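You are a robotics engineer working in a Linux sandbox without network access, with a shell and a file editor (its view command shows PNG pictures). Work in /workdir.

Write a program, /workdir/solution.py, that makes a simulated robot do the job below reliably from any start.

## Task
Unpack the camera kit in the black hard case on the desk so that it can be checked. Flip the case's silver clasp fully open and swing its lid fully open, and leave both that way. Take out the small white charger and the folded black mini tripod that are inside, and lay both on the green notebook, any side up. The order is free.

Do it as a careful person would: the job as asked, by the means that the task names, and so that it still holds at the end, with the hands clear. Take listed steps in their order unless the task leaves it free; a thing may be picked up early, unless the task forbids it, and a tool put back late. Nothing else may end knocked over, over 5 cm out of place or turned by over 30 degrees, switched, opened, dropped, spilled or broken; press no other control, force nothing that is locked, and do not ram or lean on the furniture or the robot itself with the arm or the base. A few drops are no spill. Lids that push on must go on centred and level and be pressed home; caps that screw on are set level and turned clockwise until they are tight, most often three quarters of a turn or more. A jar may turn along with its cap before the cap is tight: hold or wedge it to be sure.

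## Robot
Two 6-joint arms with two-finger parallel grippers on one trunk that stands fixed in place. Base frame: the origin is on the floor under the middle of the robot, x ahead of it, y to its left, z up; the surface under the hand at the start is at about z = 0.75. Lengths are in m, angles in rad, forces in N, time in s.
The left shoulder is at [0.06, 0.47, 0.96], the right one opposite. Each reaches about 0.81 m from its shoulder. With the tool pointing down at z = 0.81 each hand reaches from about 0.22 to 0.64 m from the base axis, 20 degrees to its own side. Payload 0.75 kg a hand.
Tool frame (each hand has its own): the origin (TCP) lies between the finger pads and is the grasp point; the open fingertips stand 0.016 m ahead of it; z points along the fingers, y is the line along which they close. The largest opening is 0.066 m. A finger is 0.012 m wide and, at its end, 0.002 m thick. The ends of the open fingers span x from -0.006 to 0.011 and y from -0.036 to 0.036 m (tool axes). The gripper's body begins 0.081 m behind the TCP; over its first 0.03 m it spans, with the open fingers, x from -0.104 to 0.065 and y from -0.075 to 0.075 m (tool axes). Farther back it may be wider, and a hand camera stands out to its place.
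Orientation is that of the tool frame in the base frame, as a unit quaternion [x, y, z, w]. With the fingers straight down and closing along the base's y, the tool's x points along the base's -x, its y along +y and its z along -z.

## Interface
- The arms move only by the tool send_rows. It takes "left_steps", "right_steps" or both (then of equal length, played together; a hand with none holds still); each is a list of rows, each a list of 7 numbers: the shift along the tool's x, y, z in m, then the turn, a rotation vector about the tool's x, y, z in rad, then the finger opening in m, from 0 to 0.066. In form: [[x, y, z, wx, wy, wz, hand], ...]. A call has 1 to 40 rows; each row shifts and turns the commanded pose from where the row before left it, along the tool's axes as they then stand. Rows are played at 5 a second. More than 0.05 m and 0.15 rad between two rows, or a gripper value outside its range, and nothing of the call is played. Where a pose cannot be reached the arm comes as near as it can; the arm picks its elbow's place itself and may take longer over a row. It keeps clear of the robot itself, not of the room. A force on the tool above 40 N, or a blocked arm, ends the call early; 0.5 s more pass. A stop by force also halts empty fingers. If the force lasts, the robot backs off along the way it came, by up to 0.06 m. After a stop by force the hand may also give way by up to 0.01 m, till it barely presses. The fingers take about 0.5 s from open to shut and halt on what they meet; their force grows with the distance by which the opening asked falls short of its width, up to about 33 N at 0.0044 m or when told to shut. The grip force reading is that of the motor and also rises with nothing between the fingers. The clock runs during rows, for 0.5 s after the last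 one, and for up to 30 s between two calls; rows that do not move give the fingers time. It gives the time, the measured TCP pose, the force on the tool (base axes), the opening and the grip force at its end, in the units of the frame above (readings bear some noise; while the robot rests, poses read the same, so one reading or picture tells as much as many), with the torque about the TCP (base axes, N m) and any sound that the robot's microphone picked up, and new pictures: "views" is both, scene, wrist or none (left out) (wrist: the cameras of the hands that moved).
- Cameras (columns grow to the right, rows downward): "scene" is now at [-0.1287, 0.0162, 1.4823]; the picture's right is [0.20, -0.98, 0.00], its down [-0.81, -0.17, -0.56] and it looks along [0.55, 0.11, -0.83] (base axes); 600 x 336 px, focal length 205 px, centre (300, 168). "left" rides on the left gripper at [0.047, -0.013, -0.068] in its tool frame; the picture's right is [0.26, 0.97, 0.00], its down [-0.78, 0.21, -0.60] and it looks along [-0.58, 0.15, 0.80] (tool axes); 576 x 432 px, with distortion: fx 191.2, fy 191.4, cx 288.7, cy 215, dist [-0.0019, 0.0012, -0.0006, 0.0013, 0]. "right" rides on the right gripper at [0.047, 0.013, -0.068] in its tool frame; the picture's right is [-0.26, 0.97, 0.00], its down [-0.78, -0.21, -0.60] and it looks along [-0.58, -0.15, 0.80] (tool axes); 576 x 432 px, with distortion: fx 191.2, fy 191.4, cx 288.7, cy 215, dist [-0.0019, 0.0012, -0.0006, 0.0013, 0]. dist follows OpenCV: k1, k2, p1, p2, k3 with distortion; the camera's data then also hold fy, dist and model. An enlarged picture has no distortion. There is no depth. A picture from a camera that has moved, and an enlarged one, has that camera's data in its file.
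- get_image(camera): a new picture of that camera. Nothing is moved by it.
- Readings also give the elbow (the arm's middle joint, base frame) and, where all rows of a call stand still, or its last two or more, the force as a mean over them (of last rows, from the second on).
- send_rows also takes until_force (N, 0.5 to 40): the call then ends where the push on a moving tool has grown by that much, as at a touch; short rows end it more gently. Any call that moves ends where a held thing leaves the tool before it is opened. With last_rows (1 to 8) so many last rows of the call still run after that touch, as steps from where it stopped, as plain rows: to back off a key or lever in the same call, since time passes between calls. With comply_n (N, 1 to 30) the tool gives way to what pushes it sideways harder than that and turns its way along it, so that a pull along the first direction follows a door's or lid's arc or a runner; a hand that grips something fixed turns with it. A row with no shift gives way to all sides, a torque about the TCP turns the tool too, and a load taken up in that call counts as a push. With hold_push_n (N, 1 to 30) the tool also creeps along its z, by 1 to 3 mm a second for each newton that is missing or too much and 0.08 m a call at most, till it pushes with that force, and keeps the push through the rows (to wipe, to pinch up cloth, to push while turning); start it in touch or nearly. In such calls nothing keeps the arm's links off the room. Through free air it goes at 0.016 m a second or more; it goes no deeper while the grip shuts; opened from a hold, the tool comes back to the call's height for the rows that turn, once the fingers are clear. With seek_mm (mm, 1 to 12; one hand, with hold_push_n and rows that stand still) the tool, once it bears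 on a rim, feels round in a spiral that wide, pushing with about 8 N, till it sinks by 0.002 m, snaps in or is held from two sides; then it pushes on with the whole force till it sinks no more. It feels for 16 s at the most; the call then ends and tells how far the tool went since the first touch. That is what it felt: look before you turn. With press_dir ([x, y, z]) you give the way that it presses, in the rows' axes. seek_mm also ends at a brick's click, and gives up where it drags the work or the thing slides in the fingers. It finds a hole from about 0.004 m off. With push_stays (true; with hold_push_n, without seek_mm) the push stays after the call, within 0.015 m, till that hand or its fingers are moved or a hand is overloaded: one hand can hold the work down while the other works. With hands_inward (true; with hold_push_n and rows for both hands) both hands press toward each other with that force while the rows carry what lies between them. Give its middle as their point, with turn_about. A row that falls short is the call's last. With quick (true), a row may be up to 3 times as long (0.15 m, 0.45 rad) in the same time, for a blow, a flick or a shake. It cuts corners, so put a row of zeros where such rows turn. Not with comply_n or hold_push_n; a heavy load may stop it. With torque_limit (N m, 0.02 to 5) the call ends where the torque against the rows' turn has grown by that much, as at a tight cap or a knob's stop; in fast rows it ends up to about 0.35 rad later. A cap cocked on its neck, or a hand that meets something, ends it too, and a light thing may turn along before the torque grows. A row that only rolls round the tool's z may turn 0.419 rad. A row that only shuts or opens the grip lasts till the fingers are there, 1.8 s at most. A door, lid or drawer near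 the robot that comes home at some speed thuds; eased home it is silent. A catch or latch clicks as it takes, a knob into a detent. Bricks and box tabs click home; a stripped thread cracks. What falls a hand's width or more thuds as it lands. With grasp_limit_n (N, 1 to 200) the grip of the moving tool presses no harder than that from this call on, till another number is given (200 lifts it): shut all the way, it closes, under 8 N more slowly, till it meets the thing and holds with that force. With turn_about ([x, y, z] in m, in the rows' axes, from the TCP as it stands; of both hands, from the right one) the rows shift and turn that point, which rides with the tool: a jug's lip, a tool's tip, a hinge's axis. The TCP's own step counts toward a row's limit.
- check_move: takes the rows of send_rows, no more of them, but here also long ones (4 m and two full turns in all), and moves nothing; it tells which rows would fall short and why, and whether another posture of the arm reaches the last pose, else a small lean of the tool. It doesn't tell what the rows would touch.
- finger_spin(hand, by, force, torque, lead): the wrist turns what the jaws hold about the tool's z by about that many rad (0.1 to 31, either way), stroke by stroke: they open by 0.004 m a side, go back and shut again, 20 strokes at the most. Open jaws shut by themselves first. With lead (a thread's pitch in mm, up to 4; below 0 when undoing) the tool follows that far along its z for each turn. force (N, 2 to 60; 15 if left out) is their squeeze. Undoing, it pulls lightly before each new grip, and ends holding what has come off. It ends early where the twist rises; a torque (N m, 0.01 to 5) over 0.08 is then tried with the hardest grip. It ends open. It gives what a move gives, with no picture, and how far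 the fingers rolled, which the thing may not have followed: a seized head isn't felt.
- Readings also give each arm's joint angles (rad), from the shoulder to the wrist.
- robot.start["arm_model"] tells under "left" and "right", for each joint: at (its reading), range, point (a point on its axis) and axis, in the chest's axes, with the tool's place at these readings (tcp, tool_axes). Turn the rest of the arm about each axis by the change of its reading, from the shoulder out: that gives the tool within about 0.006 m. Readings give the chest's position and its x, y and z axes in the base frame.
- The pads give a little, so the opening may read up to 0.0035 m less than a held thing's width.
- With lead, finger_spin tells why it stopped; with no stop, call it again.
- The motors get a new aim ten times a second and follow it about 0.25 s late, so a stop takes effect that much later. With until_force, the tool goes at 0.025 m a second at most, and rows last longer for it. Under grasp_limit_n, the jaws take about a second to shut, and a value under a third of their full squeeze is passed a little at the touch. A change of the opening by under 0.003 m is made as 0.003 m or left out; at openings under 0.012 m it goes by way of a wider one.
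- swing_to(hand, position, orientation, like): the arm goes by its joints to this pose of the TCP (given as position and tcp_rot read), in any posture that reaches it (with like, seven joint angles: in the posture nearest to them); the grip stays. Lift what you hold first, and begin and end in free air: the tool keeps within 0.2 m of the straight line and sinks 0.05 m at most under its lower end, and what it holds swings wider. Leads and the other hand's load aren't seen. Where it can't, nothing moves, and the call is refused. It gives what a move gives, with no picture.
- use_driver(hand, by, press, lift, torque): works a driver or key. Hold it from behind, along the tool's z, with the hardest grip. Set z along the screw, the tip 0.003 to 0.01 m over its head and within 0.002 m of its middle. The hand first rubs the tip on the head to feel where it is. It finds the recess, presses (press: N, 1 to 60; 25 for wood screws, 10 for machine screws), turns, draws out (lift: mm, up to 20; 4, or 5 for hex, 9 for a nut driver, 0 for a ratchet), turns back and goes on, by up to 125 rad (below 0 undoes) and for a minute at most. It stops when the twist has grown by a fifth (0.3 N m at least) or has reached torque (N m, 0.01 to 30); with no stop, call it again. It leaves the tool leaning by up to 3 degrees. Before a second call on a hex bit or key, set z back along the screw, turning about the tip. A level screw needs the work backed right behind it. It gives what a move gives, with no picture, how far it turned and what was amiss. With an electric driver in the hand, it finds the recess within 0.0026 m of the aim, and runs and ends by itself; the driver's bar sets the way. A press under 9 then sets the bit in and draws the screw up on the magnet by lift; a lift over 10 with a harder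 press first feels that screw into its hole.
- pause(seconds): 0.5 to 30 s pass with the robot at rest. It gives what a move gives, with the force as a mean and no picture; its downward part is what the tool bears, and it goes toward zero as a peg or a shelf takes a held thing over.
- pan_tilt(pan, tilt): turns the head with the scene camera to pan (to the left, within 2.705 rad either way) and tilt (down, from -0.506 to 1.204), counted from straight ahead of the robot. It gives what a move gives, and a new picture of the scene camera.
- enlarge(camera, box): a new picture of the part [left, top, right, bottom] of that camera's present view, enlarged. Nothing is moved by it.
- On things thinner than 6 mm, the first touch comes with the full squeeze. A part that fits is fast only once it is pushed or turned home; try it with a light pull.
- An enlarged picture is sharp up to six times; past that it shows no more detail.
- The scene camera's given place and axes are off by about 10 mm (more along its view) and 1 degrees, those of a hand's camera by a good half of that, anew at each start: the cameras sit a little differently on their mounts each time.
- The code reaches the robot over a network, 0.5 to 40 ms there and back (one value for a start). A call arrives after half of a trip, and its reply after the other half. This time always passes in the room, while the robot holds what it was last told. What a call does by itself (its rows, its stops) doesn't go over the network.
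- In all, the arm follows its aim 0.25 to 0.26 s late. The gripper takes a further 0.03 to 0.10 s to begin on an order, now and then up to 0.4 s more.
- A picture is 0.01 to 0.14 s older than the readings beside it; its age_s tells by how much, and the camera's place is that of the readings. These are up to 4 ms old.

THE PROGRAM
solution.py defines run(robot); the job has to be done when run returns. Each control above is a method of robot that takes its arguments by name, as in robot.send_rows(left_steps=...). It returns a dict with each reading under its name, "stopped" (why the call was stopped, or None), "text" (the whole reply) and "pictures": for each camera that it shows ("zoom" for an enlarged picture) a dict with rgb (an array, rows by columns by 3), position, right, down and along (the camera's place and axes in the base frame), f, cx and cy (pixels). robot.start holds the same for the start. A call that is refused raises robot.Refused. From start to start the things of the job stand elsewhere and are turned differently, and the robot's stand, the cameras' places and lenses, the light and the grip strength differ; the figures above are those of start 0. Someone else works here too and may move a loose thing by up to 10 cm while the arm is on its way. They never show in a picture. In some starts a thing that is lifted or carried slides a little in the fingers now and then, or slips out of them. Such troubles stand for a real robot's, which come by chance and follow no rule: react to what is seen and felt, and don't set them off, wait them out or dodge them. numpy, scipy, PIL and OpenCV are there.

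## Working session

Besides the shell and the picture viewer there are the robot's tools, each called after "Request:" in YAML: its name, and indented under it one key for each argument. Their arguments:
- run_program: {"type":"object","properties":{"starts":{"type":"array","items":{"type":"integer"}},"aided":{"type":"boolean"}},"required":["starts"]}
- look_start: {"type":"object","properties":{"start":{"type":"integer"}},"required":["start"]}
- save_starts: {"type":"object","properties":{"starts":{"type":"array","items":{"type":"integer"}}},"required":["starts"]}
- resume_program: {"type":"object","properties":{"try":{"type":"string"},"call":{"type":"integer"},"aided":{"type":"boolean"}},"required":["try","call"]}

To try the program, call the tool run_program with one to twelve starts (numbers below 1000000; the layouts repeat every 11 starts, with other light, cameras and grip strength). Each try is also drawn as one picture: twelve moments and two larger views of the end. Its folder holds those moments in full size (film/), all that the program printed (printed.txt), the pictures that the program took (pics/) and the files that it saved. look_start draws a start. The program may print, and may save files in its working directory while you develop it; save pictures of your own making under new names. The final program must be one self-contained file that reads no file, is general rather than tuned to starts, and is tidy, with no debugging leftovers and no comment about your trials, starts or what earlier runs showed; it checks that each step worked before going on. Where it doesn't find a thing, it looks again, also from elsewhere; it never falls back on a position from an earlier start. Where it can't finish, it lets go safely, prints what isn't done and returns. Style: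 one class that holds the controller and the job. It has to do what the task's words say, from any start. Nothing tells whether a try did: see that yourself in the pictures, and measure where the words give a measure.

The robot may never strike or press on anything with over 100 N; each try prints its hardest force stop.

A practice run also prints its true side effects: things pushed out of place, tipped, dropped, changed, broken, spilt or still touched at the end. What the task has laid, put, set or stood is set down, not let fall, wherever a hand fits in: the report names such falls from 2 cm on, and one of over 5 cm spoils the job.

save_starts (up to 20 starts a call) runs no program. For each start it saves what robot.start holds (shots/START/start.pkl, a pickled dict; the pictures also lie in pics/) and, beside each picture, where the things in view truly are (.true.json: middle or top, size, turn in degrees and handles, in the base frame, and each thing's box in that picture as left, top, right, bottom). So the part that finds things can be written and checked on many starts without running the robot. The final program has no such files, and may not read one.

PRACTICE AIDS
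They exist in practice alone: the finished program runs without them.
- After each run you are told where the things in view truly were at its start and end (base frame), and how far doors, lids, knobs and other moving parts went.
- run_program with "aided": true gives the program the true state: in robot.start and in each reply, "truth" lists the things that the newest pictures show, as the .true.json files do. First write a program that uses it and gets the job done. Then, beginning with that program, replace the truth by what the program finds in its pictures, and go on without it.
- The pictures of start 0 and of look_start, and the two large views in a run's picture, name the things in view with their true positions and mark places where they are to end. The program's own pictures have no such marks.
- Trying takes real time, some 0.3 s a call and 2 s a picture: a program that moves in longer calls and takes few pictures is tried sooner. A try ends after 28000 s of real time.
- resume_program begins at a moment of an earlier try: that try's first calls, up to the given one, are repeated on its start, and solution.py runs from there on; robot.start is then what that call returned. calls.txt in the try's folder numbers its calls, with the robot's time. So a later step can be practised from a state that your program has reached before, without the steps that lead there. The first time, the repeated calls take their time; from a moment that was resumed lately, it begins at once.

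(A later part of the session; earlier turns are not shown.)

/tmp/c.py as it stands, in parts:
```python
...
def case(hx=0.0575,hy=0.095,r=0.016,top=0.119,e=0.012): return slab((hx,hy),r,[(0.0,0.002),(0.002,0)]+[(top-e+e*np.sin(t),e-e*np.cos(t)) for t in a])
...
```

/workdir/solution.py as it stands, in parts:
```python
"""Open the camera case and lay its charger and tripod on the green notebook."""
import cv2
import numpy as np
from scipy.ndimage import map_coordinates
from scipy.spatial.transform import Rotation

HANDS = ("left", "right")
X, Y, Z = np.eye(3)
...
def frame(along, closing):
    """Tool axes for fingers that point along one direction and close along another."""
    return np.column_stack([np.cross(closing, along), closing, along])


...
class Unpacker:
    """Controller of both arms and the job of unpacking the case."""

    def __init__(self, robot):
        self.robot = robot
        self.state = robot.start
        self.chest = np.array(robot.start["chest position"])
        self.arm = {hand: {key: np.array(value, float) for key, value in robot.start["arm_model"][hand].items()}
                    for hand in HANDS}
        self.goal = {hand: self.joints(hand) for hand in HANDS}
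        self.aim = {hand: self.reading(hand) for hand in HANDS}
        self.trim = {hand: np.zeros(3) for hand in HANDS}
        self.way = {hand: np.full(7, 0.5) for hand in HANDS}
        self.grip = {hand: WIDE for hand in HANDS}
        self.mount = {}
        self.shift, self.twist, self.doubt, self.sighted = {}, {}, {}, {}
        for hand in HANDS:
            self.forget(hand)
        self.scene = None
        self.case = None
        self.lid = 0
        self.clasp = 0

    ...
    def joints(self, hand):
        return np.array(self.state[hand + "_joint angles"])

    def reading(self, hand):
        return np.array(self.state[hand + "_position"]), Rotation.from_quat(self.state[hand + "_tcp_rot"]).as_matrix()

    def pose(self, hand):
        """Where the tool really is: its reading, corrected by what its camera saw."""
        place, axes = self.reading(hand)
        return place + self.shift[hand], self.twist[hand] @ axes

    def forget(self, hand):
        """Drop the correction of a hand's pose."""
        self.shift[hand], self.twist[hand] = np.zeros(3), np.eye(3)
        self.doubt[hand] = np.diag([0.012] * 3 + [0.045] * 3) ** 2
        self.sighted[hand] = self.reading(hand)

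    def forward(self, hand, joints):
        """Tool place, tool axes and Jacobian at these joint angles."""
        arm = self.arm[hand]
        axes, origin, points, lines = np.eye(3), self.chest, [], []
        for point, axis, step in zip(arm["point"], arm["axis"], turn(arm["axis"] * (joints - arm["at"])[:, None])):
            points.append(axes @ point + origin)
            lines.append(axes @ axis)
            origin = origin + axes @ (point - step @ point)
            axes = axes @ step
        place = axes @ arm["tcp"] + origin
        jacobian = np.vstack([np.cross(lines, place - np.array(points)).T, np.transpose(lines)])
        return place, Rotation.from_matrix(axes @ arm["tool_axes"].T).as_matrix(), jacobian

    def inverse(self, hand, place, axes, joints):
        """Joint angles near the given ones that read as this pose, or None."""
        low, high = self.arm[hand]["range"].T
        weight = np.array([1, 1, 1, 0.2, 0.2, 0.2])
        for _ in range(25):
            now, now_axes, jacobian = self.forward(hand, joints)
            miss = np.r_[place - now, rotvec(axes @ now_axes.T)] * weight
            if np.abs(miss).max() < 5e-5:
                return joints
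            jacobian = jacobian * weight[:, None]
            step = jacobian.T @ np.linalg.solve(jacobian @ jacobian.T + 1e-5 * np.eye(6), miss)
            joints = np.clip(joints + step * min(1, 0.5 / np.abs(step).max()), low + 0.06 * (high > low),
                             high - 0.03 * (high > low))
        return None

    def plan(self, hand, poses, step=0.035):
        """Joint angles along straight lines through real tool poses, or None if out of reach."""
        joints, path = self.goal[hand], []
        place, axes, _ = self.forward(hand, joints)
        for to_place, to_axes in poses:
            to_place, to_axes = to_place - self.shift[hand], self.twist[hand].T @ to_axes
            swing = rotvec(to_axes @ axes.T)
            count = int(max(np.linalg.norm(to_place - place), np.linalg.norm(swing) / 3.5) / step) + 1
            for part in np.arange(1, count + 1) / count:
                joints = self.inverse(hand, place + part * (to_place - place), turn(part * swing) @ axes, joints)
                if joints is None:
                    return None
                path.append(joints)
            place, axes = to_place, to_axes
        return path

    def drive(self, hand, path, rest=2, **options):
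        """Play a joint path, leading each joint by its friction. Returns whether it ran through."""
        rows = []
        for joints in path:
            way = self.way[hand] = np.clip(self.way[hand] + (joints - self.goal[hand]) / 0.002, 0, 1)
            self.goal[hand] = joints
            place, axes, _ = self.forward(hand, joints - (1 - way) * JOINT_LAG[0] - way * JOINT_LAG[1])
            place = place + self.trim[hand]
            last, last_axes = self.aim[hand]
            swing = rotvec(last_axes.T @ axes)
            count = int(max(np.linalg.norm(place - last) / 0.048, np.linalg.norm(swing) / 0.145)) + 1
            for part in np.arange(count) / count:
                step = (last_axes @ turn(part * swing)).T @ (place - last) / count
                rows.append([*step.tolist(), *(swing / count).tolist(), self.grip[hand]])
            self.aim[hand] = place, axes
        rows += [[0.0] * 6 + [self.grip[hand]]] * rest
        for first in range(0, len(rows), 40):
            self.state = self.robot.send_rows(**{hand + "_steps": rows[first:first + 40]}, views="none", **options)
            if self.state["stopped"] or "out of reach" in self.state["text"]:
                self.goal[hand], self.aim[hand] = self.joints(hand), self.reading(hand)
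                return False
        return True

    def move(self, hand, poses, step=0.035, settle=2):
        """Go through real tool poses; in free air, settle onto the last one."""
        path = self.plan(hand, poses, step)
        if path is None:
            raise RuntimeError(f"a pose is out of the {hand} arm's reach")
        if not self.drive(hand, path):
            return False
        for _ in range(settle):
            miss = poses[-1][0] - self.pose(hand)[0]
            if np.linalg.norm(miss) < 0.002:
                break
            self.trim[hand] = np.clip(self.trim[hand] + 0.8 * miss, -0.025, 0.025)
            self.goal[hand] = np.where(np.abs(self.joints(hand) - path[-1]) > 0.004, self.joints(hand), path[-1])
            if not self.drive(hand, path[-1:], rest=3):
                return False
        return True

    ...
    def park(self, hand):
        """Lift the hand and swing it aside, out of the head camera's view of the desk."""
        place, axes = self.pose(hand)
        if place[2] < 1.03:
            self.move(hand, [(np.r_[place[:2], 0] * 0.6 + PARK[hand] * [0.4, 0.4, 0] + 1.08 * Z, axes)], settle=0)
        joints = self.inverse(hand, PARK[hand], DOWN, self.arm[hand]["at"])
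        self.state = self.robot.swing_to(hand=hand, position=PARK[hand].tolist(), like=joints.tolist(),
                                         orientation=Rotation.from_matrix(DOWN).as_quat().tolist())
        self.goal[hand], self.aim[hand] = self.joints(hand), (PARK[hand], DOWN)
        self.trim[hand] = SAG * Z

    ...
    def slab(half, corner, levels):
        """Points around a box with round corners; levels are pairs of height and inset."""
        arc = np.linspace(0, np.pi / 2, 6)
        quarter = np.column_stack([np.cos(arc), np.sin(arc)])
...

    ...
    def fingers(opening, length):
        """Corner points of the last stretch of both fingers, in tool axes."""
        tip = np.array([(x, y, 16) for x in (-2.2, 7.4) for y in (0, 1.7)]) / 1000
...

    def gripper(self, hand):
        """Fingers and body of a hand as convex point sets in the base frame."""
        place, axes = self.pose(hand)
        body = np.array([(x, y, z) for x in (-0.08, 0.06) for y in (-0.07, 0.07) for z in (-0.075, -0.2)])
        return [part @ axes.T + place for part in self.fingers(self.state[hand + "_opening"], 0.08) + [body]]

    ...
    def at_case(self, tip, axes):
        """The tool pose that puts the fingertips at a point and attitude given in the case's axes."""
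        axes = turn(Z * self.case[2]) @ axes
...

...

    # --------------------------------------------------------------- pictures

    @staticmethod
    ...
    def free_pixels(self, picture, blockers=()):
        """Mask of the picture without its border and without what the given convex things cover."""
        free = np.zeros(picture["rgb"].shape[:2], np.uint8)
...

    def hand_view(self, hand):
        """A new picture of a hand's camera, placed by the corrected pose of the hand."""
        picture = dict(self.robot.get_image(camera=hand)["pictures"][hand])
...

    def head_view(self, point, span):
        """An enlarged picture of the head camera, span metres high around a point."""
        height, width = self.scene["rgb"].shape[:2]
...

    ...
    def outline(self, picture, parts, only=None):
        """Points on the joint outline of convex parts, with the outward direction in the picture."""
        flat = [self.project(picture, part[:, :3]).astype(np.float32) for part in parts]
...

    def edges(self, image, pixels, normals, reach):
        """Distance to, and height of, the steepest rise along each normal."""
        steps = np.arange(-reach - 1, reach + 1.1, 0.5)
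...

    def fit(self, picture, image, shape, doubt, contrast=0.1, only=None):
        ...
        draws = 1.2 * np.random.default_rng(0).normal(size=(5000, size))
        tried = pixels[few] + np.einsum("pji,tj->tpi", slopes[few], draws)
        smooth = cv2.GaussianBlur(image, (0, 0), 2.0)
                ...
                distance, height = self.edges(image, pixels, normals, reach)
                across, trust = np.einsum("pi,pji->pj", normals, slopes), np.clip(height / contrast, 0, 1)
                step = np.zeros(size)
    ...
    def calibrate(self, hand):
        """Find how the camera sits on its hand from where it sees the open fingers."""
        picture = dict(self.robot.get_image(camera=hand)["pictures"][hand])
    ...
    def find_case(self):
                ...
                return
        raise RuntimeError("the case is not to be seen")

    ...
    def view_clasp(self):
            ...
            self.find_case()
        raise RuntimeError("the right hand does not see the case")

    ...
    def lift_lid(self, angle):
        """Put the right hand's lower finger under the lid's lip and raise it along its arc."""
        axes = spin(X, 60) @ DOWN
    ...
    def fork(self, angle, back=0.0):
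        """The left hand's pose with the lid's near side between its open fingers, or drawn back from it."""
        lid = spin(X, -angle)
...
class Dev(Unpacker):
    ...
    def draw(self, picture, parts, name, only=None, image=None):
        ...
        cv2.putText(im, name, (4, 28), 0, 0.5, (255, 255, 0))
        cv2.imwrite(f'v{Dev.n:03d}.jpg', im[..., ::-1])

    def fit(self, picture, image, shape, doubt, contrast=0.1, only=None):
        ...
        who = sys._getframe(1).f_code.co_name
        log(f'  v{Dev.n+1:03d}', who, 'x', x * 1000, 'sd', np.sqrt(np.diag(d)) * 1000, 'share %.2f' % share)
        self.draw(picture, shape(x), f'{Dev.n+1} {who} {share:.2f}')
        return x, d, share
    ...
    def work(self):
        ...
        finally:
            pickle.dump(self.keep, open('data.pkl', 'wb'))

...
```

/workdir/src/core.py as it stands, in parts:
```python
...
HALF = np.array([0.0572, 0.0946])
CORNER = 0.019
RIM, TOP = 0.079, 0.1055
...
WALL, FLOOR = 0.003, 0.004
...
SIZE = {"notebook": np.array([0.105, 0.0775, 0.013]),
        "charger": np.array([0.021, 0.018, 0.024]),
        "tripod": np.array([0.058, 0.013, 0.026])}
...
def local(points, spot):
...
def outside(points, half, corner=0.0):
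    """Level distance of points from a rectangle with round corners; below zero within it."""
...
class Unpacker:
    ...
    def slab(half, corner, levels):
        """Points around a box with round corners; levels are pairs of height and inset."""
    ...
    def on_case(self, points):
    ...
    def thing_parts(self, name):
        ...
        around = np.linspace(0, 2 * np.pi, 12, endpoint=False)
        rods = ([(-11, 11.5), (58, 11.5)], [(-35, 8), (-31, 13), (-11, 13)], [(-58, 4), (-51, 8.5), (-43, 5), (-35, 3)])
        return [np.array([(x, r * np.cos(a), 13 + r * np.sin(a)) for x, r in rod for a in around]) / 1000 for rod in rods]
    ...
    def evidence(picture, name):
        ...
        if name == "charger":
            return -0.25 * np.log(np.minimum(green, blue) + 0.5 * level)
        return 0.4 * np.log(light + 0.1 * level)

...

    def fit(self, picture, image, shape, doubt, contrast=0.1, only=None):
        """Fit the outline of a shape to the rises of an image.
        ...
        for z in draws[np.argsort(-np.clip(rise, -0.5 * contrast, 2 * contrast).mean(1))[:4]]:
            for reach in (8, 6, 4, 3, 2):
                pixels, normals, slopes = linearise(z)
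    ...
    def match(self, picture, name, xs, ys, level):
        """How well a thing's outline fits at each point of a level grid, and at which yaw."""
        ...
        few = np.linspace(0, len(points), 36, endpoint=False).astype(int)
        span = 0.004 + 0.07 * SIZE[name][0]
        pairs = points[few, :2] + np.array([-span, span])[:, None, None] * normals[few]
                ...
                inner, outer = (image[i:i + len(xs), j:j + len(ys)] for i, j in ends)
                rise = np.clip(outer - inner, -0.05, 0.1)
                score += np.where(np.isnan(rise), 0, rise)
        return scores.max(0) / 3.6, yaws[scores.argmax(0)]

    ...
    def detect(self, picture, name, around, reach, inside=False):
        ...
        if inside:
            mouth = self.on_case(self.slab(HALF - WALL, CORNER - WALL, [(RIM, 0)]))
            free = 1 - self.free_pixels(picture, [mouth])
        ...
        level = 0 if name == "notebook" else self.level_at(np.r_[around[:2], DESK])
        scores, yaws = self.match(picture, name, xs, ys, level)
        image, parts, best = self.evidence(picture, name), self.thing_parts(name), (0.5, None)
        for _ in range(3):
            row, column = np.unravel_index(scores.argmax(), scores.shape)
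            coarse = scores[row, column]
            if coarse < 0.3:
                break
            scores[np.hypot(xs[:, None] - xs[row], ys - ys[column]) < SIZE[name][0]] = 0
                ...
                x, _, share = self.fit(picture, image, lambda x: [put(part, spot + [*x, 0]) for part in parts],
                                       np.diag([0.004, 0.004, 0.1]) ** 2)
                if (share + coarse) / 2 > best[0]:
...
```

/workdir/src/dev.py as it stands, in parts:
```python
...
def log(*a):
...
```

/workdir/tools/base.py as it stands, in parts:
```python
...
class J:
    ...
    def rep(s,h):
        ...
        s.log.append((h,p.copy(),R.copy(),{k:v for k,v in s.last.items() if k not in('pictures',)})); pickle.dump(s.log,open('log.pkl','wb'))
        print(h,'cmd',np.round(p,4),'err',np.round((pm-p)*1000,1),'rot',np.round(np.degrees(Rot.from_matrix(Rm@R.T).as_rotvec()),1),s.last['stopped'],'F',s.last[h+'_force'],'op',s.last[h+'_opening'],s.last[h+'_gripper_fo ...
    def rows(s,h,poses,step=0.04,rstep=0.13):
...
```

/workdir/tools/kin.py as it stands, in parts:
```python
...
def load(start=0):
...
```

View /workdir/viz/m.png

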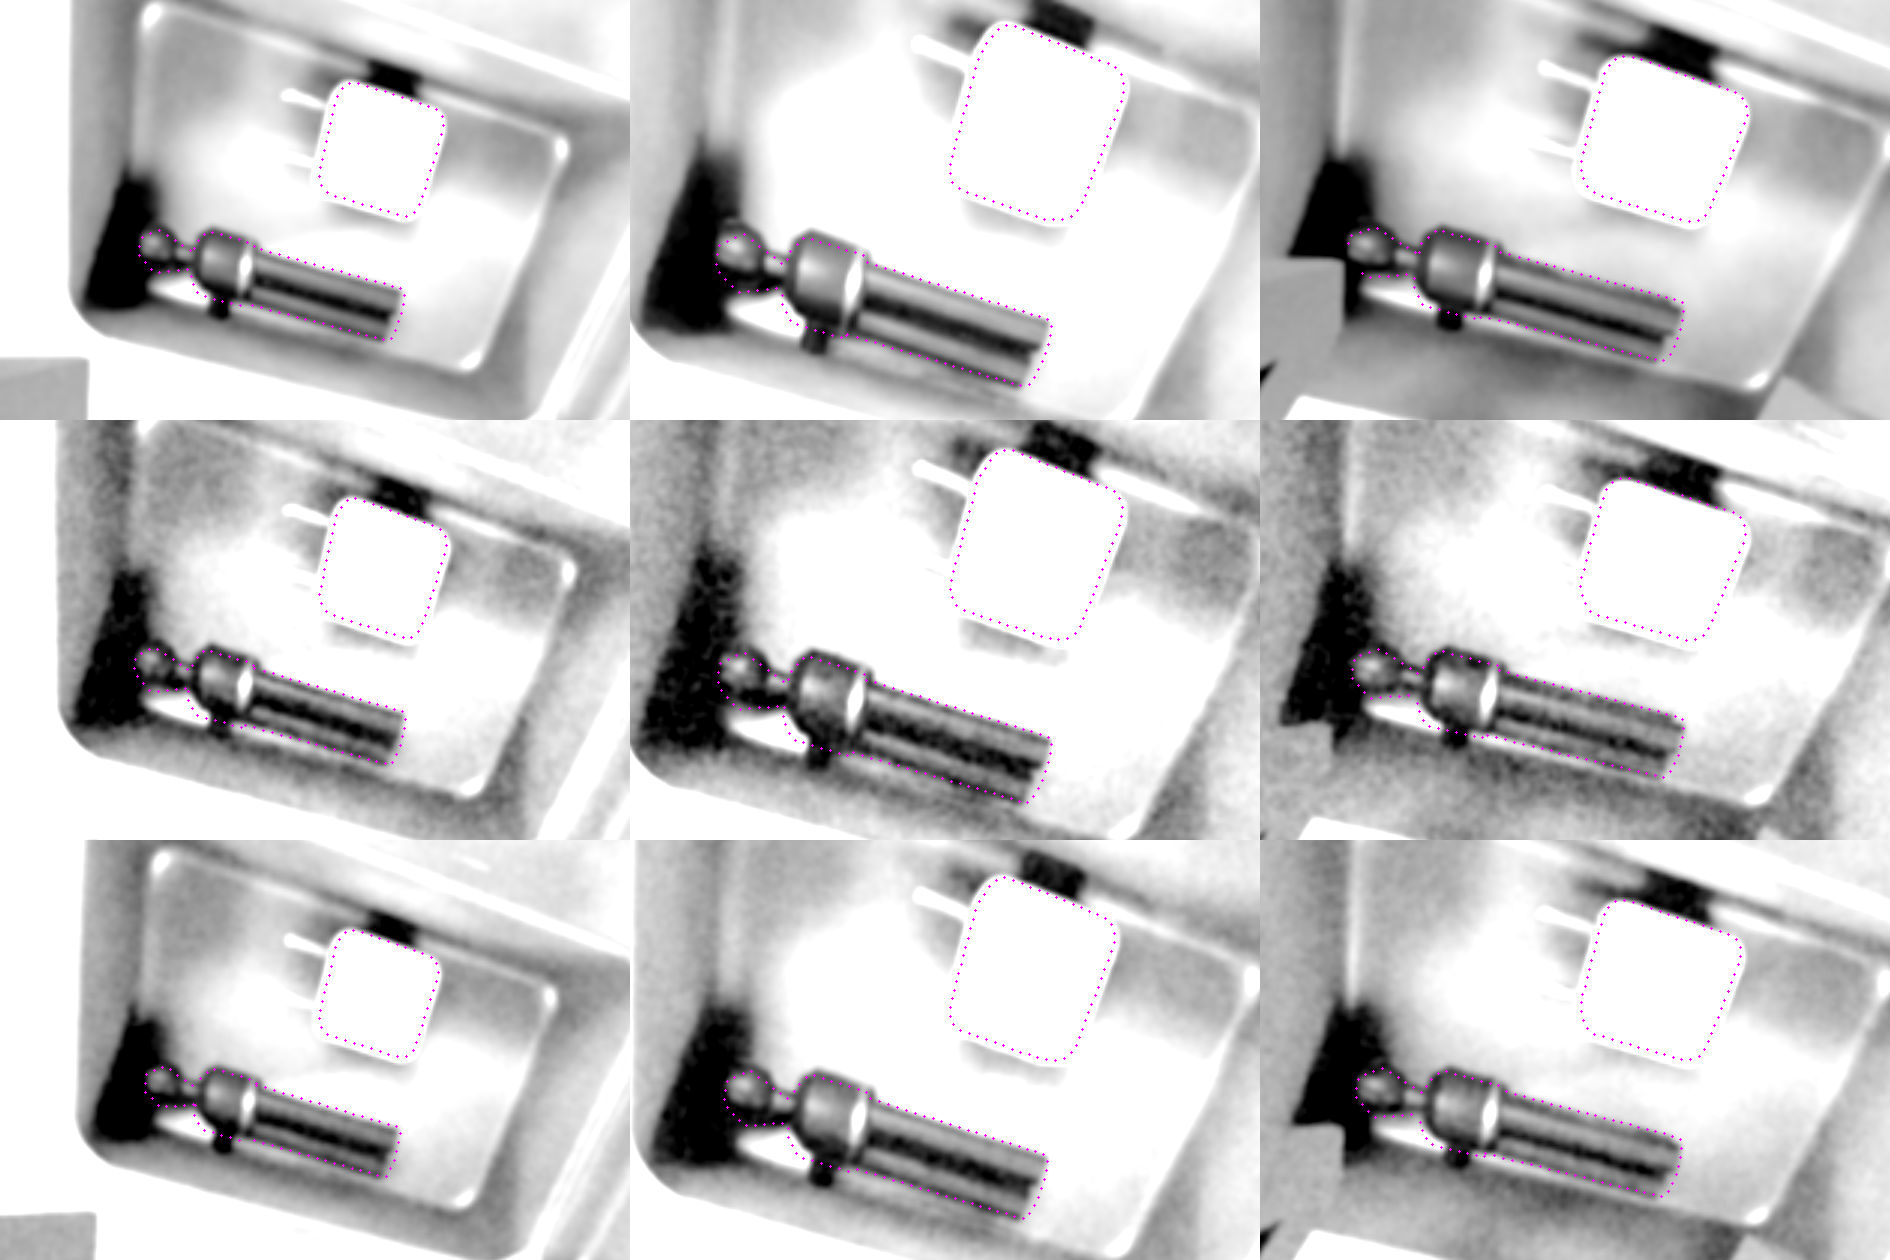

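```bash
cd /workdir; python - <<'EOF'
s=open('src/core.py').read()
def rep(a,b):
    global s
    assert s.count(a)==1,(s.count(a),a)
    s=s.replace(a,b)
rep('''            return -0.25 * np.log(np.minimum(green, blue) + 0.5 * level)
        return 0.4 * np.log(light + 0.1 * level)''','''            return -0.25 * np.minimum(green, blue) / level
        return 0.3 * np.log(light + 0.1 * level)''')
rep('def fit(self, picture, image, shape, doubt, contrast=0.1, only=None):','def fit(self, picture, image, shape, doubt, contrast=0.1, only=None, reaches=(8, 6, 4, 3, 2)):')
rep('for reach in (8, 6, 4, 3, 2):','for reach in reaches:')
rep('''            mouth = self.on_case(self.slab(HALF - WALL, CORNER - WALL, [(RIM, 0)]))''','''            mouth = self.on_case(self.slab(HALF, CORNER, [(RIM, 0.009)]))''')
rep('''        scores, yaws = self.match(picture, name, xs, ys, level)
''','''        scores, yaws = self.match(picture, name, xs, ys, level)
        if inside:
            for end in (-1, 1):
                ends = np.stack([xs[:, None] + end * SIZE[name][0] * np.cos(yaws),
                                 ys + end * SIZE[name][0] * np.sin(yaws), 0 * yaws], -1)
                scores[outside(local(ends, self.case), HALF) > -0.008] = 0
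''')
rep('np.diag([0.004, 0.004, 0.1]) ** 2)','np.diag([0.004, 0.004, 0.08]) ** 2, reaches=(3, 2, 2))')
rep('span = 0.004 + 0.07 * SIZE[name][0]','span = 0.01 if name == "notebook" else 0.005')
rep('rise = np.clip(outer - inner, -0.05, 0.1)','rise = np.clip(outer - inner, -0.15, 0.15)')
rep('scores.max(0) / 3.6','scores.max(0) / (0.15 * len(few))')
rep('[(-11, 11.5), (58, 11.5)], [(-35, 8), (-31, 13), (-11, 13)]','[(-11, 11), (57, 11)], [(-35, 7), (-30, 12.5), (-11, 12.5)]')
open('src/core.py','w').write(s)
EOF
python tools/t_items.py
```

```text
0 nb [-0.3 -8.6] 89 ['m0.99', '0.78', '0.22', '0.24'] 0.2s
     | charger [-25.2   9.3] 85 m1.00 0.91 0.48 0.39 0.20 0.25 0.11 0.2s | tripod [ 31.3 -18.3] 88 m0.79 0.70 0.37 0.1s
     | charger [-25.    9.8] 90 m1.00 1.00 0.45 0.18 0.25 0.20 0.18 0.2s | tripod [ 30.5 -20.4] 87 m0.76 0.67 0.21 0.1s
     | charger [-24.6  10.1] 90 m1.00 1.00 0.47 0.24 0.22 0.26 0.16 0.2s | tripod [ 29.9 -20.5] 89 m0.72 0.66 0.1s
2 nb [-13.2 -15.9] 89 ['m0.99', '0.60'] 0.1s
     | charger [-24.5   8.8] 91 m1.00 1.00 0.44 0.30 0.32 0.20 0.10 0.2s | tripod [ 31.7 -18.7] 90 m0.72 0.62 0.21 0.1s
     | charger [-24.    9.2] 99 m1.00 0.61 0.32 0.31 0.27 0.18 0.07 0.3s | tripod [ 30.9 -23. ] 86 m0.73 0.62 0.1s
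     | charger [-24.2   9.7] 89 m1.00 1.00 0.47 0.26 0.16 0.26 0.24 0.2s | tripod [ 31. -21.] 89 m0.71 0.66 0.28 0.1s
3 nb [-11.  -13.2] 86 ['m1.00', '0.80'] 0.1s
     | charger [-25.3   8.5] 83 m1.00 0.67 0.34 0.36 0.37 0.27 0.17 0.2s | tripod [ 31.3 -18.4] 88 m0.72 0.69 0.27 0.1s
     | charger [-24.5   9.5] 90 m1.00 1.00 0.44 0.21 0.18 0.35 0.26 0.2s | tripod [ 31.6 -18.1] 90 m0.72 0.47 0.26 0.1s
     | charger [-24.    9.6] 90 m1.00 1.00 0.45 0.21 0.26 0.15 0.25 0.2s | tripod [ 30.4 -21.5] 88 m0.68 0.66 0.1s
4 nb [ 19.2 -17.8] 89 ['m0.89', '0.92', '0.29'] 0.2s
     | charger [-24.3   9.4] 89 m1.00 1.00 0.46 0.31 0.36 0.26 0.14 0.2s | tripod [ 30.9 -18.8] 88 m0.81 0.71 0.22 0.1s
     | charger [-24.5   9.9] 92 m1.00 1.00 0.29 0.16 0.33 0.14 0.12 0.3s | tripod [ 31.4 -16.4] 88 m0.70 0.53 0.23 0.1s
     | charger [-23.8  10.3] 89 m1.00 1.00 0.45 0.28 1.00 0.26 0.13 0.2s | tripod [ 30.5 -20.2] 89 m0.72 0.63 0.1s
5 nb [2.8 2.9] 89 ['m0.99', '0.33'] 0.1s
     | charger [-24.4   9.1] 92 m1.00 1.00 0.43 0.36 0.25 0.21 0.12 0.2s | tripod [ 31.8 -13.7] 90 m0.73 0.60 0.13 0.1s
     | charger [-24.4   9.5] 91 m1.00 1.00 0.44 0.36 0.32 0.19 0.05 0.2s | tripod [ 32.1 -17.1] 89 m0.73 0.57 0.11 0.1s
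     | charger [-24.    9.8] 89 m1.00 1.00 0.47 0.31 0.13 0.27 0.20 0.2s | tripod [ 30.2 -20.2] 88 m0.68 0.74 0.1s
6 nb [1.8 9.1] 88 ['m0.97', '0.79', '0.20'] 0.2s
     | charger [-24.8   8.9] 90 m1.00 1.00 0.46 0.25 0.21 0.22 0.13 0.2s | tripod [ 31.4 -18.5] 89 m0.77 0.67 0.20 0.1s
     | charger [-25.  10.] 92 m1.00 0.97 0.42 0.27 0.17 0.15 0.09 0.3s | tripod [ 31.1 -18.1] 89 m0.74 0.62 0.18 0.1s
     | charger [-24.3  10. ] 90 m1.00 1.00 0.45 0.25 0.35 0.24 0.20 0.2s | tripod [ 30.7 -20.2] 89 m0.72 0.74 0.1s
7 nb [-15.   -5.3] 91 ['m0.94', '0.91', '0.26'] 0.2s
     | charger [-24.6   9.2] 93 m1.00 0.98 0.45 0.37 0.25 0.21 0.17 0.2s | tripod [ 31.6 -18.6] 88 m0.71 0.71 0.32 0.1s
     | charger [-24.7   9.9] 91 m1.00 1.00 0.41 0.31 0.29 0.19 0.17 0.2s | tripod [ 31.6 -17.2] 90 m0.75 0.53 0.26 0.1s
     | charger [-24.1   9.9] 89 m1.00 1.00 0.46 0.28 0.15 0.27 0.15 0.2s | tripod [ 30.6 -20.7] 88 m0.69 0.77 0.1s
8 nb [-3.7 11.9] 89 ['m0.99', '0.64'] 0.1s
     | charger [-24.6   9.9] 90 m1.00 1.00 0.45 0.19 0.27 0.25 0.13 0.2s | tripod [ 31.1 -19. ] 88 m0.75 0.72 0.27 0.1s
     | charger [-24.8   9.8] 90 m1.00 1.00 0.43 0.37 0.18 0.20 0.09 0.3s | tripod [ 31.5 -19.5] 88 m0.77 0.58 0.26 0.1s
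     | charger [-24.2  10.4] 90 m1.00 1.00 0.45 0.20 0.22 0.30 0.18 0.2s | tripod [ 30.2 -20. ] 89 m0.68 0.69 0.1s
9 nb [15.5 -8.1] 89 ['m0.96', '0.66', '0.18'] 0.2s
     | charger [-25.    9.5] 90 m1.00 1.00 0.46 0.33 0.18 0.24 0.20 0.2s | tripod [ 30.5 -20.3] 88 m0.73 0.80 0.36 0.1s
     | charger [-25.2   9.6] 92 m1.00 1.00 0.30 0.17 0.18 0.39 0.26 0.2s | tripod [ 30.7 -20. ] 88 m0.68 0.59 0.30 0.1s
     | charger [-24.5  10.1] 90 m1.00 1.00 0.44 0.28 0.19 0.23 0.29 0.2s | tripod [ 30.5 -20.1] 89 m0.72 0.77 0.22 0.1s
10 nb [-2.  1.] 91 ['m0.95', '0.67'] 0.1s
     | charger [-24.7   9.4] 89 m1.00 1.00 0.47 0.27 0.14 0.22 0.16 0.2s | tripod [ 30.9 -19.8] 88 m0.72 0.76 0.19 0.1s
     | charger [-24.8  10. ] 90 m1.00 1.00 0.44 0.36 0.15 0.22 0.10 0.2s | tripod [ 30.9 -19.1] 89 m0.70 0.66 0.25 0.1s
     | charger [-24.2  10.3] 89 m1.00 0.98 0.48 0.39 0.31 0.20 0.14 0.2s | tripod [ 30.2 -18.8] 89 m0.72 0.60 0.1s
```

```bash
cd /workdir; cp src/core.py tools/core3.py; cat > src/core.py <<'EOF'
"""Open the camera case and lay its charger and tripod on the green notebook.

The head camera finds the things and checks every step. Before a hand touches anything, its own
camera fits a model of the case to correct the hand's pose. The right hand opens the clasp and
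lifts the lid, the left one swings the lid open. An item that no one hand can take from the case
to the notebook is set down on a bare part of the desk, where the other hand picks it up.
"""
from itertools import product

import cv2
import numpy as np
from scipy.ndimage import distance_transform_edt, map_coordinates
from scipy.spatial.transform import Rotation

HANDS = ("left", "right")
ITEMS = ("charger", "tripod")
X, Y, Z = np.eye(3)
DESK = 0.75

# The arms: level reach with the tool down, sag at rest, and each joint's reading minus its
# command after a move down and after a move up its range.
REACH = 0.595
SAG = 0.008
JOINT_LAG = np.array([[2, 26, 0, 6, 0, 3, 0], [-2, -8, 0, -4, 0, -2, 0]]) / 1000
PARK = {"left": np.array([0.27, 0.42, 1.10]), "right": np.array([0.27, -0.42, 1.10])}
CARRY = 0.11

# The gripper, in tool axes. TAPER lists a finger's distance from its tip, half width and thickness.
WIDE = 0.066
TIP = np.array([0.0026, 0.0, 0.016])
TAPER = np.array([(0, 5, 2), (12, 8, 7), (24, 12, 13), (35, 15, 18), (47, 19, 22), (58, 23, 25), (69, 28, 27),
                  (80, 30, 28)]) / 1000

# The case, in its own axes: origin under its middle, y from the clasp to the hinge.
HALF = np.array([0.0572, 0.0946])
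CORNER, WALL = 0.019, 0.003
FLOOR, RIM, TOP = 0.004, 0.079, 0.1055
HINGE = np.array([0.0, 0.096, RIM])
PIVOT = np.array([0.0, -0.100, 0.063])
LID_OPEN, CLASP_OPEN = 115, 100

# Half length, half width and height of the loose things; their own x runs along them.
SIZE = {"notebook": np.array([0.105, 0.0775, 0.013]),
        "charger": np.array([0.021, 0.018, 0.024]),
        "tripod": np.array([0.058, 0.012, 0.025])}


def turn(vector):
    return Rotation.from_rotvec(vector).as_matrix()


def spin(axis, degrees):
    return turn(axis * np.radians(degrees))


def rotvec(matrix):
    return Rotation.from_matrix(matrix).as_rotvec()


def frame(along, closing):
    """Tool axes for fingers that point along one direction and close along another."""
    return np.column_stack([np.cross(closing, along), closing, along])


def put(points, spot):
    """From the axes of a spot (x, y, yaw, height over the desk) to the base frame."""
    return np.asarray(points) @ turn(Z * spot[2]).T + [spot[0], spot[1], DESK + spot[3]]


def local(points, spot):
    """From the base frame to the axes of a spot."""
    return (np.asarray(points) - [spot[0], spot[1], DESK + spot[3]]) @ turn(Z * spot[2])


def outside(points, half, corner=0.0):
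    """Level distance of points from a rectangle with round corners; below zero within it."""
    beyond = np.abs(points[..., :2]) - half[:2] + corner
    return np.linalg.norm(np.maximum(beyond, 0), axis=-1) + np.minimum(beyond.max(-1), 0) - corner


DOWN = frame(-Z, Y)


class Unpacker:
    """Controller of both arms and the job of unpacking the case."""

    def __init__(self, robot):
        self.robot = robot
        self.state = robot.start
        self.chest = np.array(robot.start["chest position"])
        self.arm = {hand: {key: np.array(value, float) for key, value in robot.start["arm_model"][hand].items()}
                    for hand in HANDS}
        self.goal = {hand: self.joints(hand) for hand in HANDS}
        self.aim = {hand: self.reading(hand) for hand in HANDS}
        self.trim = {hand: np.zeros(3) for hand in HANDS}
        self.way = {hand: np.full(7, 0.5) for hand in HANDS}
        self.grip = {hand: WIDE for hand in HANDS}
        self.parked = set()
        self.mount, self.shift, self.twist, self.doubt, self.sighted = {}, {}, {}, {}, {}
        for hand in HANDS:
            self.forget(hand)
        self.scene = None
        self.case, self.lid, self.clasp = None, 0, 0
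        self.spot, self.in_sight, self.laid = {}, set(), set()
        self.held = None
        self.undone = ["clasp", "lid", *ITEMS]

    # ------------------------------------------------------------------- arms

    def joints(self, hand):
        return np.array(self.state[hand + "_joint angles"])

    def reading(self, hand):
        return np.array(self.state[hand + "_position"]), Rotation.from_quat(self.state[hand + "_tcp_rot"]).as_matrix()

    def pose(self, hand):
        """Where the tool really is: its reading, corrected by what its camera saw."""
        place, axes = self.reading(hand)
        return place + self.shift[hand], self.twist[hand] @ axes

    def forget(self, hand):
        """Drop the correction of a hand's pose."""
        self.shift[hand], self.twist[hand] = np.zeros(3), np.eye(3)
        self.doubt[hand] = np.diag([0.014, 0.014, 0.008] + [0.045] * 3) ** 2
        self.sighted[hand] = self.reading(hand)

    def spare(self, hand, spots):
        """How much of its reach a hand has left at these spots."""
        shoulder = self.chest + self.arm[hand]["point"][0] + self.shift[hand]
        return REACH - np.linalg.norm(spots[..., :2] - shoulder[:2], axis=-1)

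    def forward(self, hand, joints):
        """Tool place, tool axes and Jacobian at these joint angles."""
        arm = self.arm[hand]
        axes, origin, points, lines = np.eye(3), self.chest, [], []
        for point, axis, step in zip(arm["point"], arm["axis"], turn(arm["axis"] * (joints - arm["at"])[:, None])):
            points.append(axes @ point + origin)
            lines.append(axes @ axis)
            origin = origin + axes @ (point - step @ point)
            axes = axes @ step
        place = axes @ arm["tcp"] + origin
        jacobian = np.vstack([np.cross(lines, place - np.array(points)).T, np.transpose(lines)])
        return place, Rotation.from_matrix(axes @ arm["tool_axes"].T).as_matrix(), jacobian

    def inverse(self, hand, place, axes, joints):
        """Joint angles near the given ones that read as this pose, or None."""
        low, high = self.arm[hand]["range"].T
        weight = np.array([1, 1, 1, 0.2, 0.2, 0.2])
        for _ in range(25):
            now, now_axes, jacobian = self.forward(hand, joints)
            miss = np.r_[place - now, rotvec(axes @ now_axes.T)] * weight
            if np.abs(miss).max() < 5e-5:
                return joints
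            jacobian = jacobian * weight[:, None]
            step = jacobian.T @ np.linalg.solve(jacobian @ jacobian.T + 1e-5 * np.eye(6), miss)
            joints = np.clip(joints + step * min(1, 0.5 / np.abs(step).max()), low + 0.06 * (high > low),
                             high - 0.03 * (high > low))
        return None

    def plan(self, hand, poses, step=0.035):
        """Joint angles along straight lines through real tool poses, or None if out of reach."""
        joints, path = self.goal[hand], []
        place, axes, _ = self.forward(hand, joints)
        for to_place, to_axes in poses:
            to_place, to_axes = to_place - self.shift[hand], self.twist[hand].T @ to_axes
            swing = rotvec(to_axes @ axes.T)
            count = int(max(np.linalg.norm(to_place - place), np.linalg.norm(swing) / 3.5) / step) + 1
            for part in np.arange(1, count + 1) / count:
                joints = self.inverse(hand, place + part * (to_place - place), turn(part * swing) @ axes, joints)
                if joints is None:
                    return None
                path.append(joints)
            place, axes = to_place, to_axes
        return path

    def reaches(self, hand, poses):
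        return self.plan(hand, poses, step=0.1) is not None

    def drive(self, hand, path, rest=2):
        """Play a joint path, leading each joint by its friction."""
        rows = []
        for joints in path:
            way = self.way[hand] = np.clip(self.way[hand] + (joints - self.goal[hand]) / 0.002, 0, 1)
            self.goal[hand] = joints
            place, axes, _ = self.forward(hand, joints - (1 - way) * JOINT_LAG[0] - way * JOINT_LAG[1])
            place = place + self.trim[hand]
            last, last_axes = self.aim[hand]
            swing = rotvec(last_axes.T @ axes)
            count = int(max(np.linalg.norm(place - last) / 0.048, np.linalg.norm(swing) / 0.145)) + 1
            for part in np.arange(count) / count:
                step = (last_axes @ turn(part * swing)).T @ (place - last) / count
                rows.append([*step.tolist(), *(swing / count).tolist(), self.grip[hand]])
            self.aim[hand] = place, axes
            self.parked.discard(hand)
        rows += [[0.0] * 6 + [self.grip[hand]]] * rest
        for first in range(0, len(rows), 40):
            self.state = self.robot.send_rows(**{hand + "_steps": rows[first:first + 40]}, views="none")
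            if self.state["stopped"]:
                self.goal[hand], self.aim[hand] = self.joints(hand), self.reading(hand)
                raise RuntimeError(f"the {hand} hand was stopped: {self.state['stopped']}")

    def stroke(self, hand, poses, step=0.008):
        """Go through real tool poses, so many metres a row, whatever the hand meets."""
        path = self.plan(hand, poses, step)
        if path is None:
            raise RuntimeError(f"a pose is out of the {hand} arm's reach")
        self.drive(hand, path)

    def move(self, hand, poses, step=0.035):
        """Go through real tool poses in free air and settle onto the last one."""
        if hand in self.parked and self.reaches(hand, [self.detour(hand, *poses[0]), *poses]):
            poses = [self.detour(hand, *poses[0]), *poses]
        self.stroke(hand, poses, step)
        goal = self.goal[hand]
        for _ in range(2):
            miss = poses[-1][0] - self.pose(hand)[0]
            if np.linalg.norm(miss) < 0.002:
                break
            self.trim[hand] = np.clip(self.trim[hand] + 0.8 * miss, -0.03, 0.03)
            self.goal[hand] = np.where(np.abs(self.joints(hand) - goal) > 0.004, self.joints(hand), goal)
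            self.drive(hand, [goal], rest=3)

    def set_grip(self, hand, opening):
        if opening != self.grip[hand]:
            self.grip[hand] = float(opening)
            self.drive(hand, [], rest=4)

    @staticmethod
    def detour(hand, place, axes):
        """A pose high over the open lid, between a pose at work and the hand's parking place."""
        return np.r_[0.6 * place[:2] + 0.4 * PARK[hand][:2], 1.08], axes

    def park(self, hand):
        """Lift the hand and swing it aside, out of the head camera's view of the desk."""
        if hand in self.parked:
            return
        place, axes = self.pose(hand)
        if place[2] < 1.03:
            for pose in (self.detour(hand, place, axes), self.detour(hand, place, DOWN), (place + 0.08 * Z, axes)):
                if self.reaches(hand, [pose]):
                    self.stroke(hand, [pose], step=0.035)
                    break
        joints = self.inverse(hand, PARK[hand], DOWN, self.arm[hand]["at"])
        self.state = self.robot.swing_to(hand=hand, position=PARK[hand].tolist(), like=joints.tolist(),
                                         orientation=Rotation.from_matrix(DOWN).as_quat().tolist())
        self.goal[hand], self.aim[hand] = self.joints(hand), (PARK[hand], DOWN)
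        self.trim[hand] = SAG * Z
        self.set_grip(hand, WIDE)
        self.parked.add(hand)

    # ----------------------------------------------------------------- shapes

    @staticmethod
    def slab(half, corner, levels):
        """Points around a box with round corners; levels are pairs of height and inset."""
        arc = np.linspace(0, np.pi / 2, 6)
        quarter = np.column_stack([np.cos(arc), np.sin(arc)])
        return np.array([(sx * x, sy * y, z) for z, inset in levels for sx in (1, -1) for sy in (1, -1)
                         for x, y in half - corner + (corner - inset) * quarter])

    @staticmethod
    def fingers(opening, length):
        """Corner points of the last stretch of both fingers, in tool axes."""
        tip = np.array([(x, y, 16) for x in (-2.2, 7.4) for y in (0, 1.7)]) / 1000
        root = np.array([(x, y, -19) for x in (-14.6, 14.4) for y in (3.4, 17.6)]) / 1000
        finger = np.vstack([tip, tip + (root - tip) * length / 0.035]) + Y * opening / 2
        return [finger, finger * [1, -1, 1]]

    @staticmethod
    def skin(opening):
        """Points on the outside of the fingers and on the front of the gripper's body, in tool axes."""
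        flanks = [(x * width, side * (opening / 2 + thickness), TIP[2] - back)
                  for back, width, thickness in TAPER for x in (-1, 0, 1) for side in (-1, 1)]
        rail = [(x, y, -0.077) for x in (-0.02, 0.02) for y in np.linspace(-0.075, 0.075, 9)]
        mounts = [(x, y, -0.081) for x in (-0.104, -0.06, 0.065) for y in (-0.025, 0.025)]
        return np.array(flanks + rail + mounts)

    def gripper(self, hand):
        """Fingers and body of a hand as convex point sets in the base frame."""
        place, axes = self.pose(hand)
        body = np.array([(x, y, z) for x in (-0.08, 0.06) for y in (-0.07, 0.07) for z in (-0.075, -0.2)])
        return [part @ axes.T + place for part in self.fingers(self.state[hand + "_opening"], 0.08) + [body]]

    def at_case(self, tip, axes):
        """The tool pose that puts the fingertips at a point and attitude given in the case's axes."""
        axes = turn(Z * self.case[2]) @ axes
        return put(tip, self.case) - axes @ TIP, axes

    def case_parts(self, lid):
        """Body, lid and clasp as convex point sets in the base frame, with the lid at this angle."""
        arc = [(1 - np.sin(a), 1 - np.cos(a)) for a in np.linspace(0, np.pi / 2, 4)]
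        body = self.slab(HALF, CORNER, [(0.025 * up, 0.0075 * inward) for up, inward in arc] + [(RIM, 0)])
        cover = self.slab(HALF, CORNER, [(TOP - 0.0065 * down, 0.0065 * inward) for down, inward in arc] + [(RIM, 0)])
        clasp = np.array([(x, y, z) for x in (-0.013, 0.013)
                          for y, z in ((-0.004, -0.002), (0.002, -0.002), (0.004, 0.027), (-0.009, 0.027))])
        return [put(part, self.case) for part in
                (body, (cover - HINGE) @ spin(X, -lid).T + HINGE, clasp @ spin(X, self.clasp).T + PIVOT)]

    def thing_parts(self, name):
        """A loose thing as convex point sets in its own axes."""
        half, height = SIZE[name][:2], SIZE[name][2]
        if name == "notebook":
            return [self.slab(half, 0.003, [(0, 0), (height, 0)])]
        if name == "charger":
            return [self.slab(half, 0.006, [(0, 0.003), (0.004, 0), (height - 0.004, 0), (height, 0.003)])]
        legs, hub = [(-11, 11), (57, 11)], [(-35, 7), (-30, 12.5), (-11, 12.5)]
        ball = [(-58, 4), (-51, 8.5), (-43, 5), (-35, 3)]
        around = np.linspace(0, 2 * np.pi, 12, endpoint=False)
        return [np.array([(x, radius * np.cos(a), 13 + radius * np.sin(a)) for x, radius in rod for a in around]) / 1000
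                for rod in (legs, hub, ball)]

    @staticmethod
    def footprint(name, spots):
        """Points around an item's foot at each of these spots."""
        along, across = (np.array(list(product((-1, -0.5, 0, 0.5, 1), (-1, 1)))) * SIZE[name][:2]).T
        x, y, yaw = (spots[..., index, None] for index in range(3))
        return np.stack(np.broadcast_arrays(x + along * np.cos(yaw) - across * np.sin(yaw),
                                            y + along * np.sin(yaw) + across * np.cos(yaw), DESK), -1)

    def in_case(self, spot):
        return outside(local([*spot[:2], DESK], self.case), HALF) < 0

    def room_on_notebook(self, name, spots):
        return -outside(local(self.footprint(name, spots), self.spot["notebook"]), SIZE["notebook"]).max(-1)

    def level_at(self, spot):
        """The height over the desk of what an item at this spot lies on."""
        if self.in_case(spot):
            return FLOOR
        within = -outside(local([*spot[:2], DESK], self.spot["notebook"]), SIZE["notebook"])
        return SIZE["notebook"][2] * np.clip(0.5 + within / 0.04, 0, 1)

    def clearance(self, points, name, inside):
        """The least distance of points, in the open case or out of it, from the case and the other item."""
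        own = local(points, self.case)
        wall = outside(own, HALF, CORNER)
        lid = (own - HINGE) @ spin(X, -LID_OPEN) + HINGE
        gaps = [np.maximum(-wall - WALL if inside else wall, own[..., 2] - RIM),
                np.maximum(outside(lid, HALF), np.abs(lid[..., 2] - (TOP + RIM) / 2) - (TOP - RIM) / 2),
                np.maximum(outside(own - PIVOT + 0.013 * Y, np.array([0.015, 0.016])), own[..., 2] - PIVOT[2])]
        for other in set(ITEMS) & set(self.spot) - {name}:
            near = local(points, self.spot[other])
            gaps.append(np.maximum(outside(near, SIZE[other]), near[..., 2] - SIZE[other][2]))
        return np.min(gaps, axis=(0, -1))

    # --------------------------------------------------------------- pictures

    @staticmethod
    def project(picture, points):
        offset = np.asarray(points) - picture["position"]
        depth = np.maximum(offset @ picture["along"], 0.004)
        x, y = offset @ picture["right"] / depth, offset @ picture["down"] / depth
        k1, k2, p1, p2 = picture.get("dist", np.zeros(4))[:4]
        u, v = np.clip(x, -1.6, 1.6), np.clip(y, -1.6, 1.6)
        r2 = u * u + v * v
        gain = 1 + k1 * r2 + k2 * r2 * r2
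        x, y = x * gain + 2 * p1 * u * v + p2 * (r2 + 2 * u * u), y * gain + 2 * p2 * u * v + p1 * (r2 + 2 * v * v)
        return np.stack([picture["cx"] + picture["f"] * x,
                         picture["cy"] + picture.get("fy", picture["f"]) * y], -1) - 0.5

    @staticmethod
    def sample(image, pixels):
        return map_coordinates(image, [pixels[..., 1], pixels[..., 0]], order=1, mode="nearest")

    @staticmethod
    def evidence(picture, name):
        """An image that is low on the named thing and rises by about 0.1 or more across its outline."""
        rgb = cv2.GaussianBlur(picture["rgb"].astype(np.float32), (0, 0), 0.8)
        red, green, blue = np.moveaxis(rgb, 2, 0)
        light = rgb.mean(2)
        level = np.percentile(light, 70) + 1
        if name == "case":
            return (np.abs(red - green) + 0.3 * np.maximum(0, light - 1.5 * level)) / level
        if name == "clasp":
            return np.abs(red - green) / level
        if name == "notebook":
            return 0.7 * np.clip((red - green) / (light + 10), -0.15, 0.1)
        if name == "charger":
            return -0.25 * np.minimum(green, blue) / level
        if name == "tripod":
            return 0.3 * np.log(light + 0.1 * level)
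        return np.log(12 + rgb.max(2) + np.abs(red - green)) / 3

    def free_pixels(self, picture, blockers):
        """Mask of the picture without its border and without what the given convex things cover."""
        free = np.zeros(picture["rgb"].shape[:2], np.uint8)
        free[1:-1, 1:-1] = 1
        for points in blockers:
            cv2.fillConvexPoly(free, cv2.convexHull(self.project(picture, points).astype(np.int32)), 0)
        return cv2.erode(free, np.ones((9, 9), np.uint8))

    def hand_view(self, hand):
        """A new picture of a hand's camera, placed by the corrected pose of the hand."""
        picture = dict(self.robot.get_image(camera=hand)["pictures"][hand])
        place, axes = self.pose(hand)
        picture.update({key: axes @ vector for key, vector in self.mount[hand].items()})
        picture["position"] = picture["position"] + place
        fingers = self.fingers(self.state[hand + "_opening"], 0.06)
        picture["free"] = self.free_pixels(picture, [finger @ axes.T + place for finger in fingers])
        return picture

    def head_view(self, point, span):
        """An enlarged picture of the head camera, span metres high around a point."""
        height, width = self.scene["rgb"].shape[:2]
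        half = np.array([width / height, 1]) * self.scene["f"] * span / 2
        half /= np.linalg.norm(point - self.scene["position"])
        middle = np.clip(self.project(self.scene, point), half, [width, height] - half)
        reply = self.robot.enlarge(camera="scene", box=np.r_[middle - half, middle + half].tolist())
        picture = dict(reply["pictures"]["zoom"])
        picture["free"] = self.free_pixels(picture, [part for hand in HANDS for part in self.gripper(hand)])
        return picture

    def top_view(self, picture, image, xs, ys, z):
        """An image of this picture laid onto a level plane: rows run along xs, columns along ys."""
        grid = np.stack(np.broadcast_arrays(xs[:, None], ys[None], z), -1)
        pixels = self.project(picture, grid).astype(np.float32)
        return cv2.remap(image.astype(np.float32), pixels[..., 0], pixels[..., 1], cv2.INTER_LINEAR)

    def outline(self, picture, parts, only=None):
        """Points on the joint outline of convex parts, with the outward direction in the picture."""
        flat = [self.project(picture, part[:, :3]).astype(np.float32) for part in parts]
        hulls = [cv2.convexHull(pixels, returnPoints=False)[:, 0] for pixels in flat]
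        points, normals = [], []
        for index in range(len(parts)) if only is None else only:
            ring = np.append(hulls[index], hulls[index][0])
            sides = np.diff(flat[index][ring], axis=0).astype(float)
            run = np.append(0, np.cumsum(np.linalg.norm(sides, axis=1)))
            at = np.linspace(0, run[-1], int(min(run[-1] / 3, 400)), endpoint=False)
            side = np.searchsorted(run, at, side="right") - 1
            share = ((at - run[side]) / np.diff(run)[side])[:, None]
            point = parts[index][ring[side]] * (1 - share) + parts[index][ring[side + 1]] * share
            normal = sides[side][:, ::-1] * [1, -1] / np.diff(run)[side, None]
            beyond = self.project(picture, point[:, :3]) + 2 * normal
            keep = self.sample(picture["free"], beyond) > 0
            for other in set(range(len(parts))) - {index}:
                hull = flat[other][hulls[other]]
                keep &= np.array([cv2.pointPolygonTest(hull, pixel, False) < 0 for pixel in beyond.tolist()], bool)
            points.append(point[keep])
            normals.append(normal[keep])
        return np.vstack(points), np.vstack(normals)

    def edges(self, image, pixels, normals, reach):
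        """Distance to, and height of, the steepest rise along each normal."""
        steps = np.arange(-reach - 1, reach + 1.1, 0.5)
        profile = self.sample(image, pixels[:, None] + steps[:, None] * normals[:, None])
        rise, steps = profile[:, 4:] - profile[:, :-4], steps[2:-2]
        peak = np.clip(np.argmax(rise * (1 - 0.4 * (steps / reach) ** 2), axis=1), 1, len(steps) - 2)
        before, top, after = (rise[np.arange(len(peak)), peak + k] for k in (-1, 0, 1))
        return steps[peak] + 0.25 * np.clip((before - after) / np.minimum(before - 2 * top + after, -1e-6), -2, 2), top

    def fit(self, picture, name, shape, doubt):
        """Fit the outline of the named thing to a picture.

        shape(x) gives its convex parts for the unknowns x, whose covariance is doubt.
        Returns x, its new covariance and the share of the outline that the picture confirms.
        """
        image, root, size = self.evidence(picture, name), np.linalg.cholesky(doubt), len(doubt)

        def linearise(z):
            shapes = [shape(root @ (z + 0.01 * unit)) for unit in np.eye(size + 1, size, -1)]
            parts = [np.hstack(part) for part in zip(*shapes)]
            points, normals = self.outline(picture, parts, (0, 1) if name == "case" else None)
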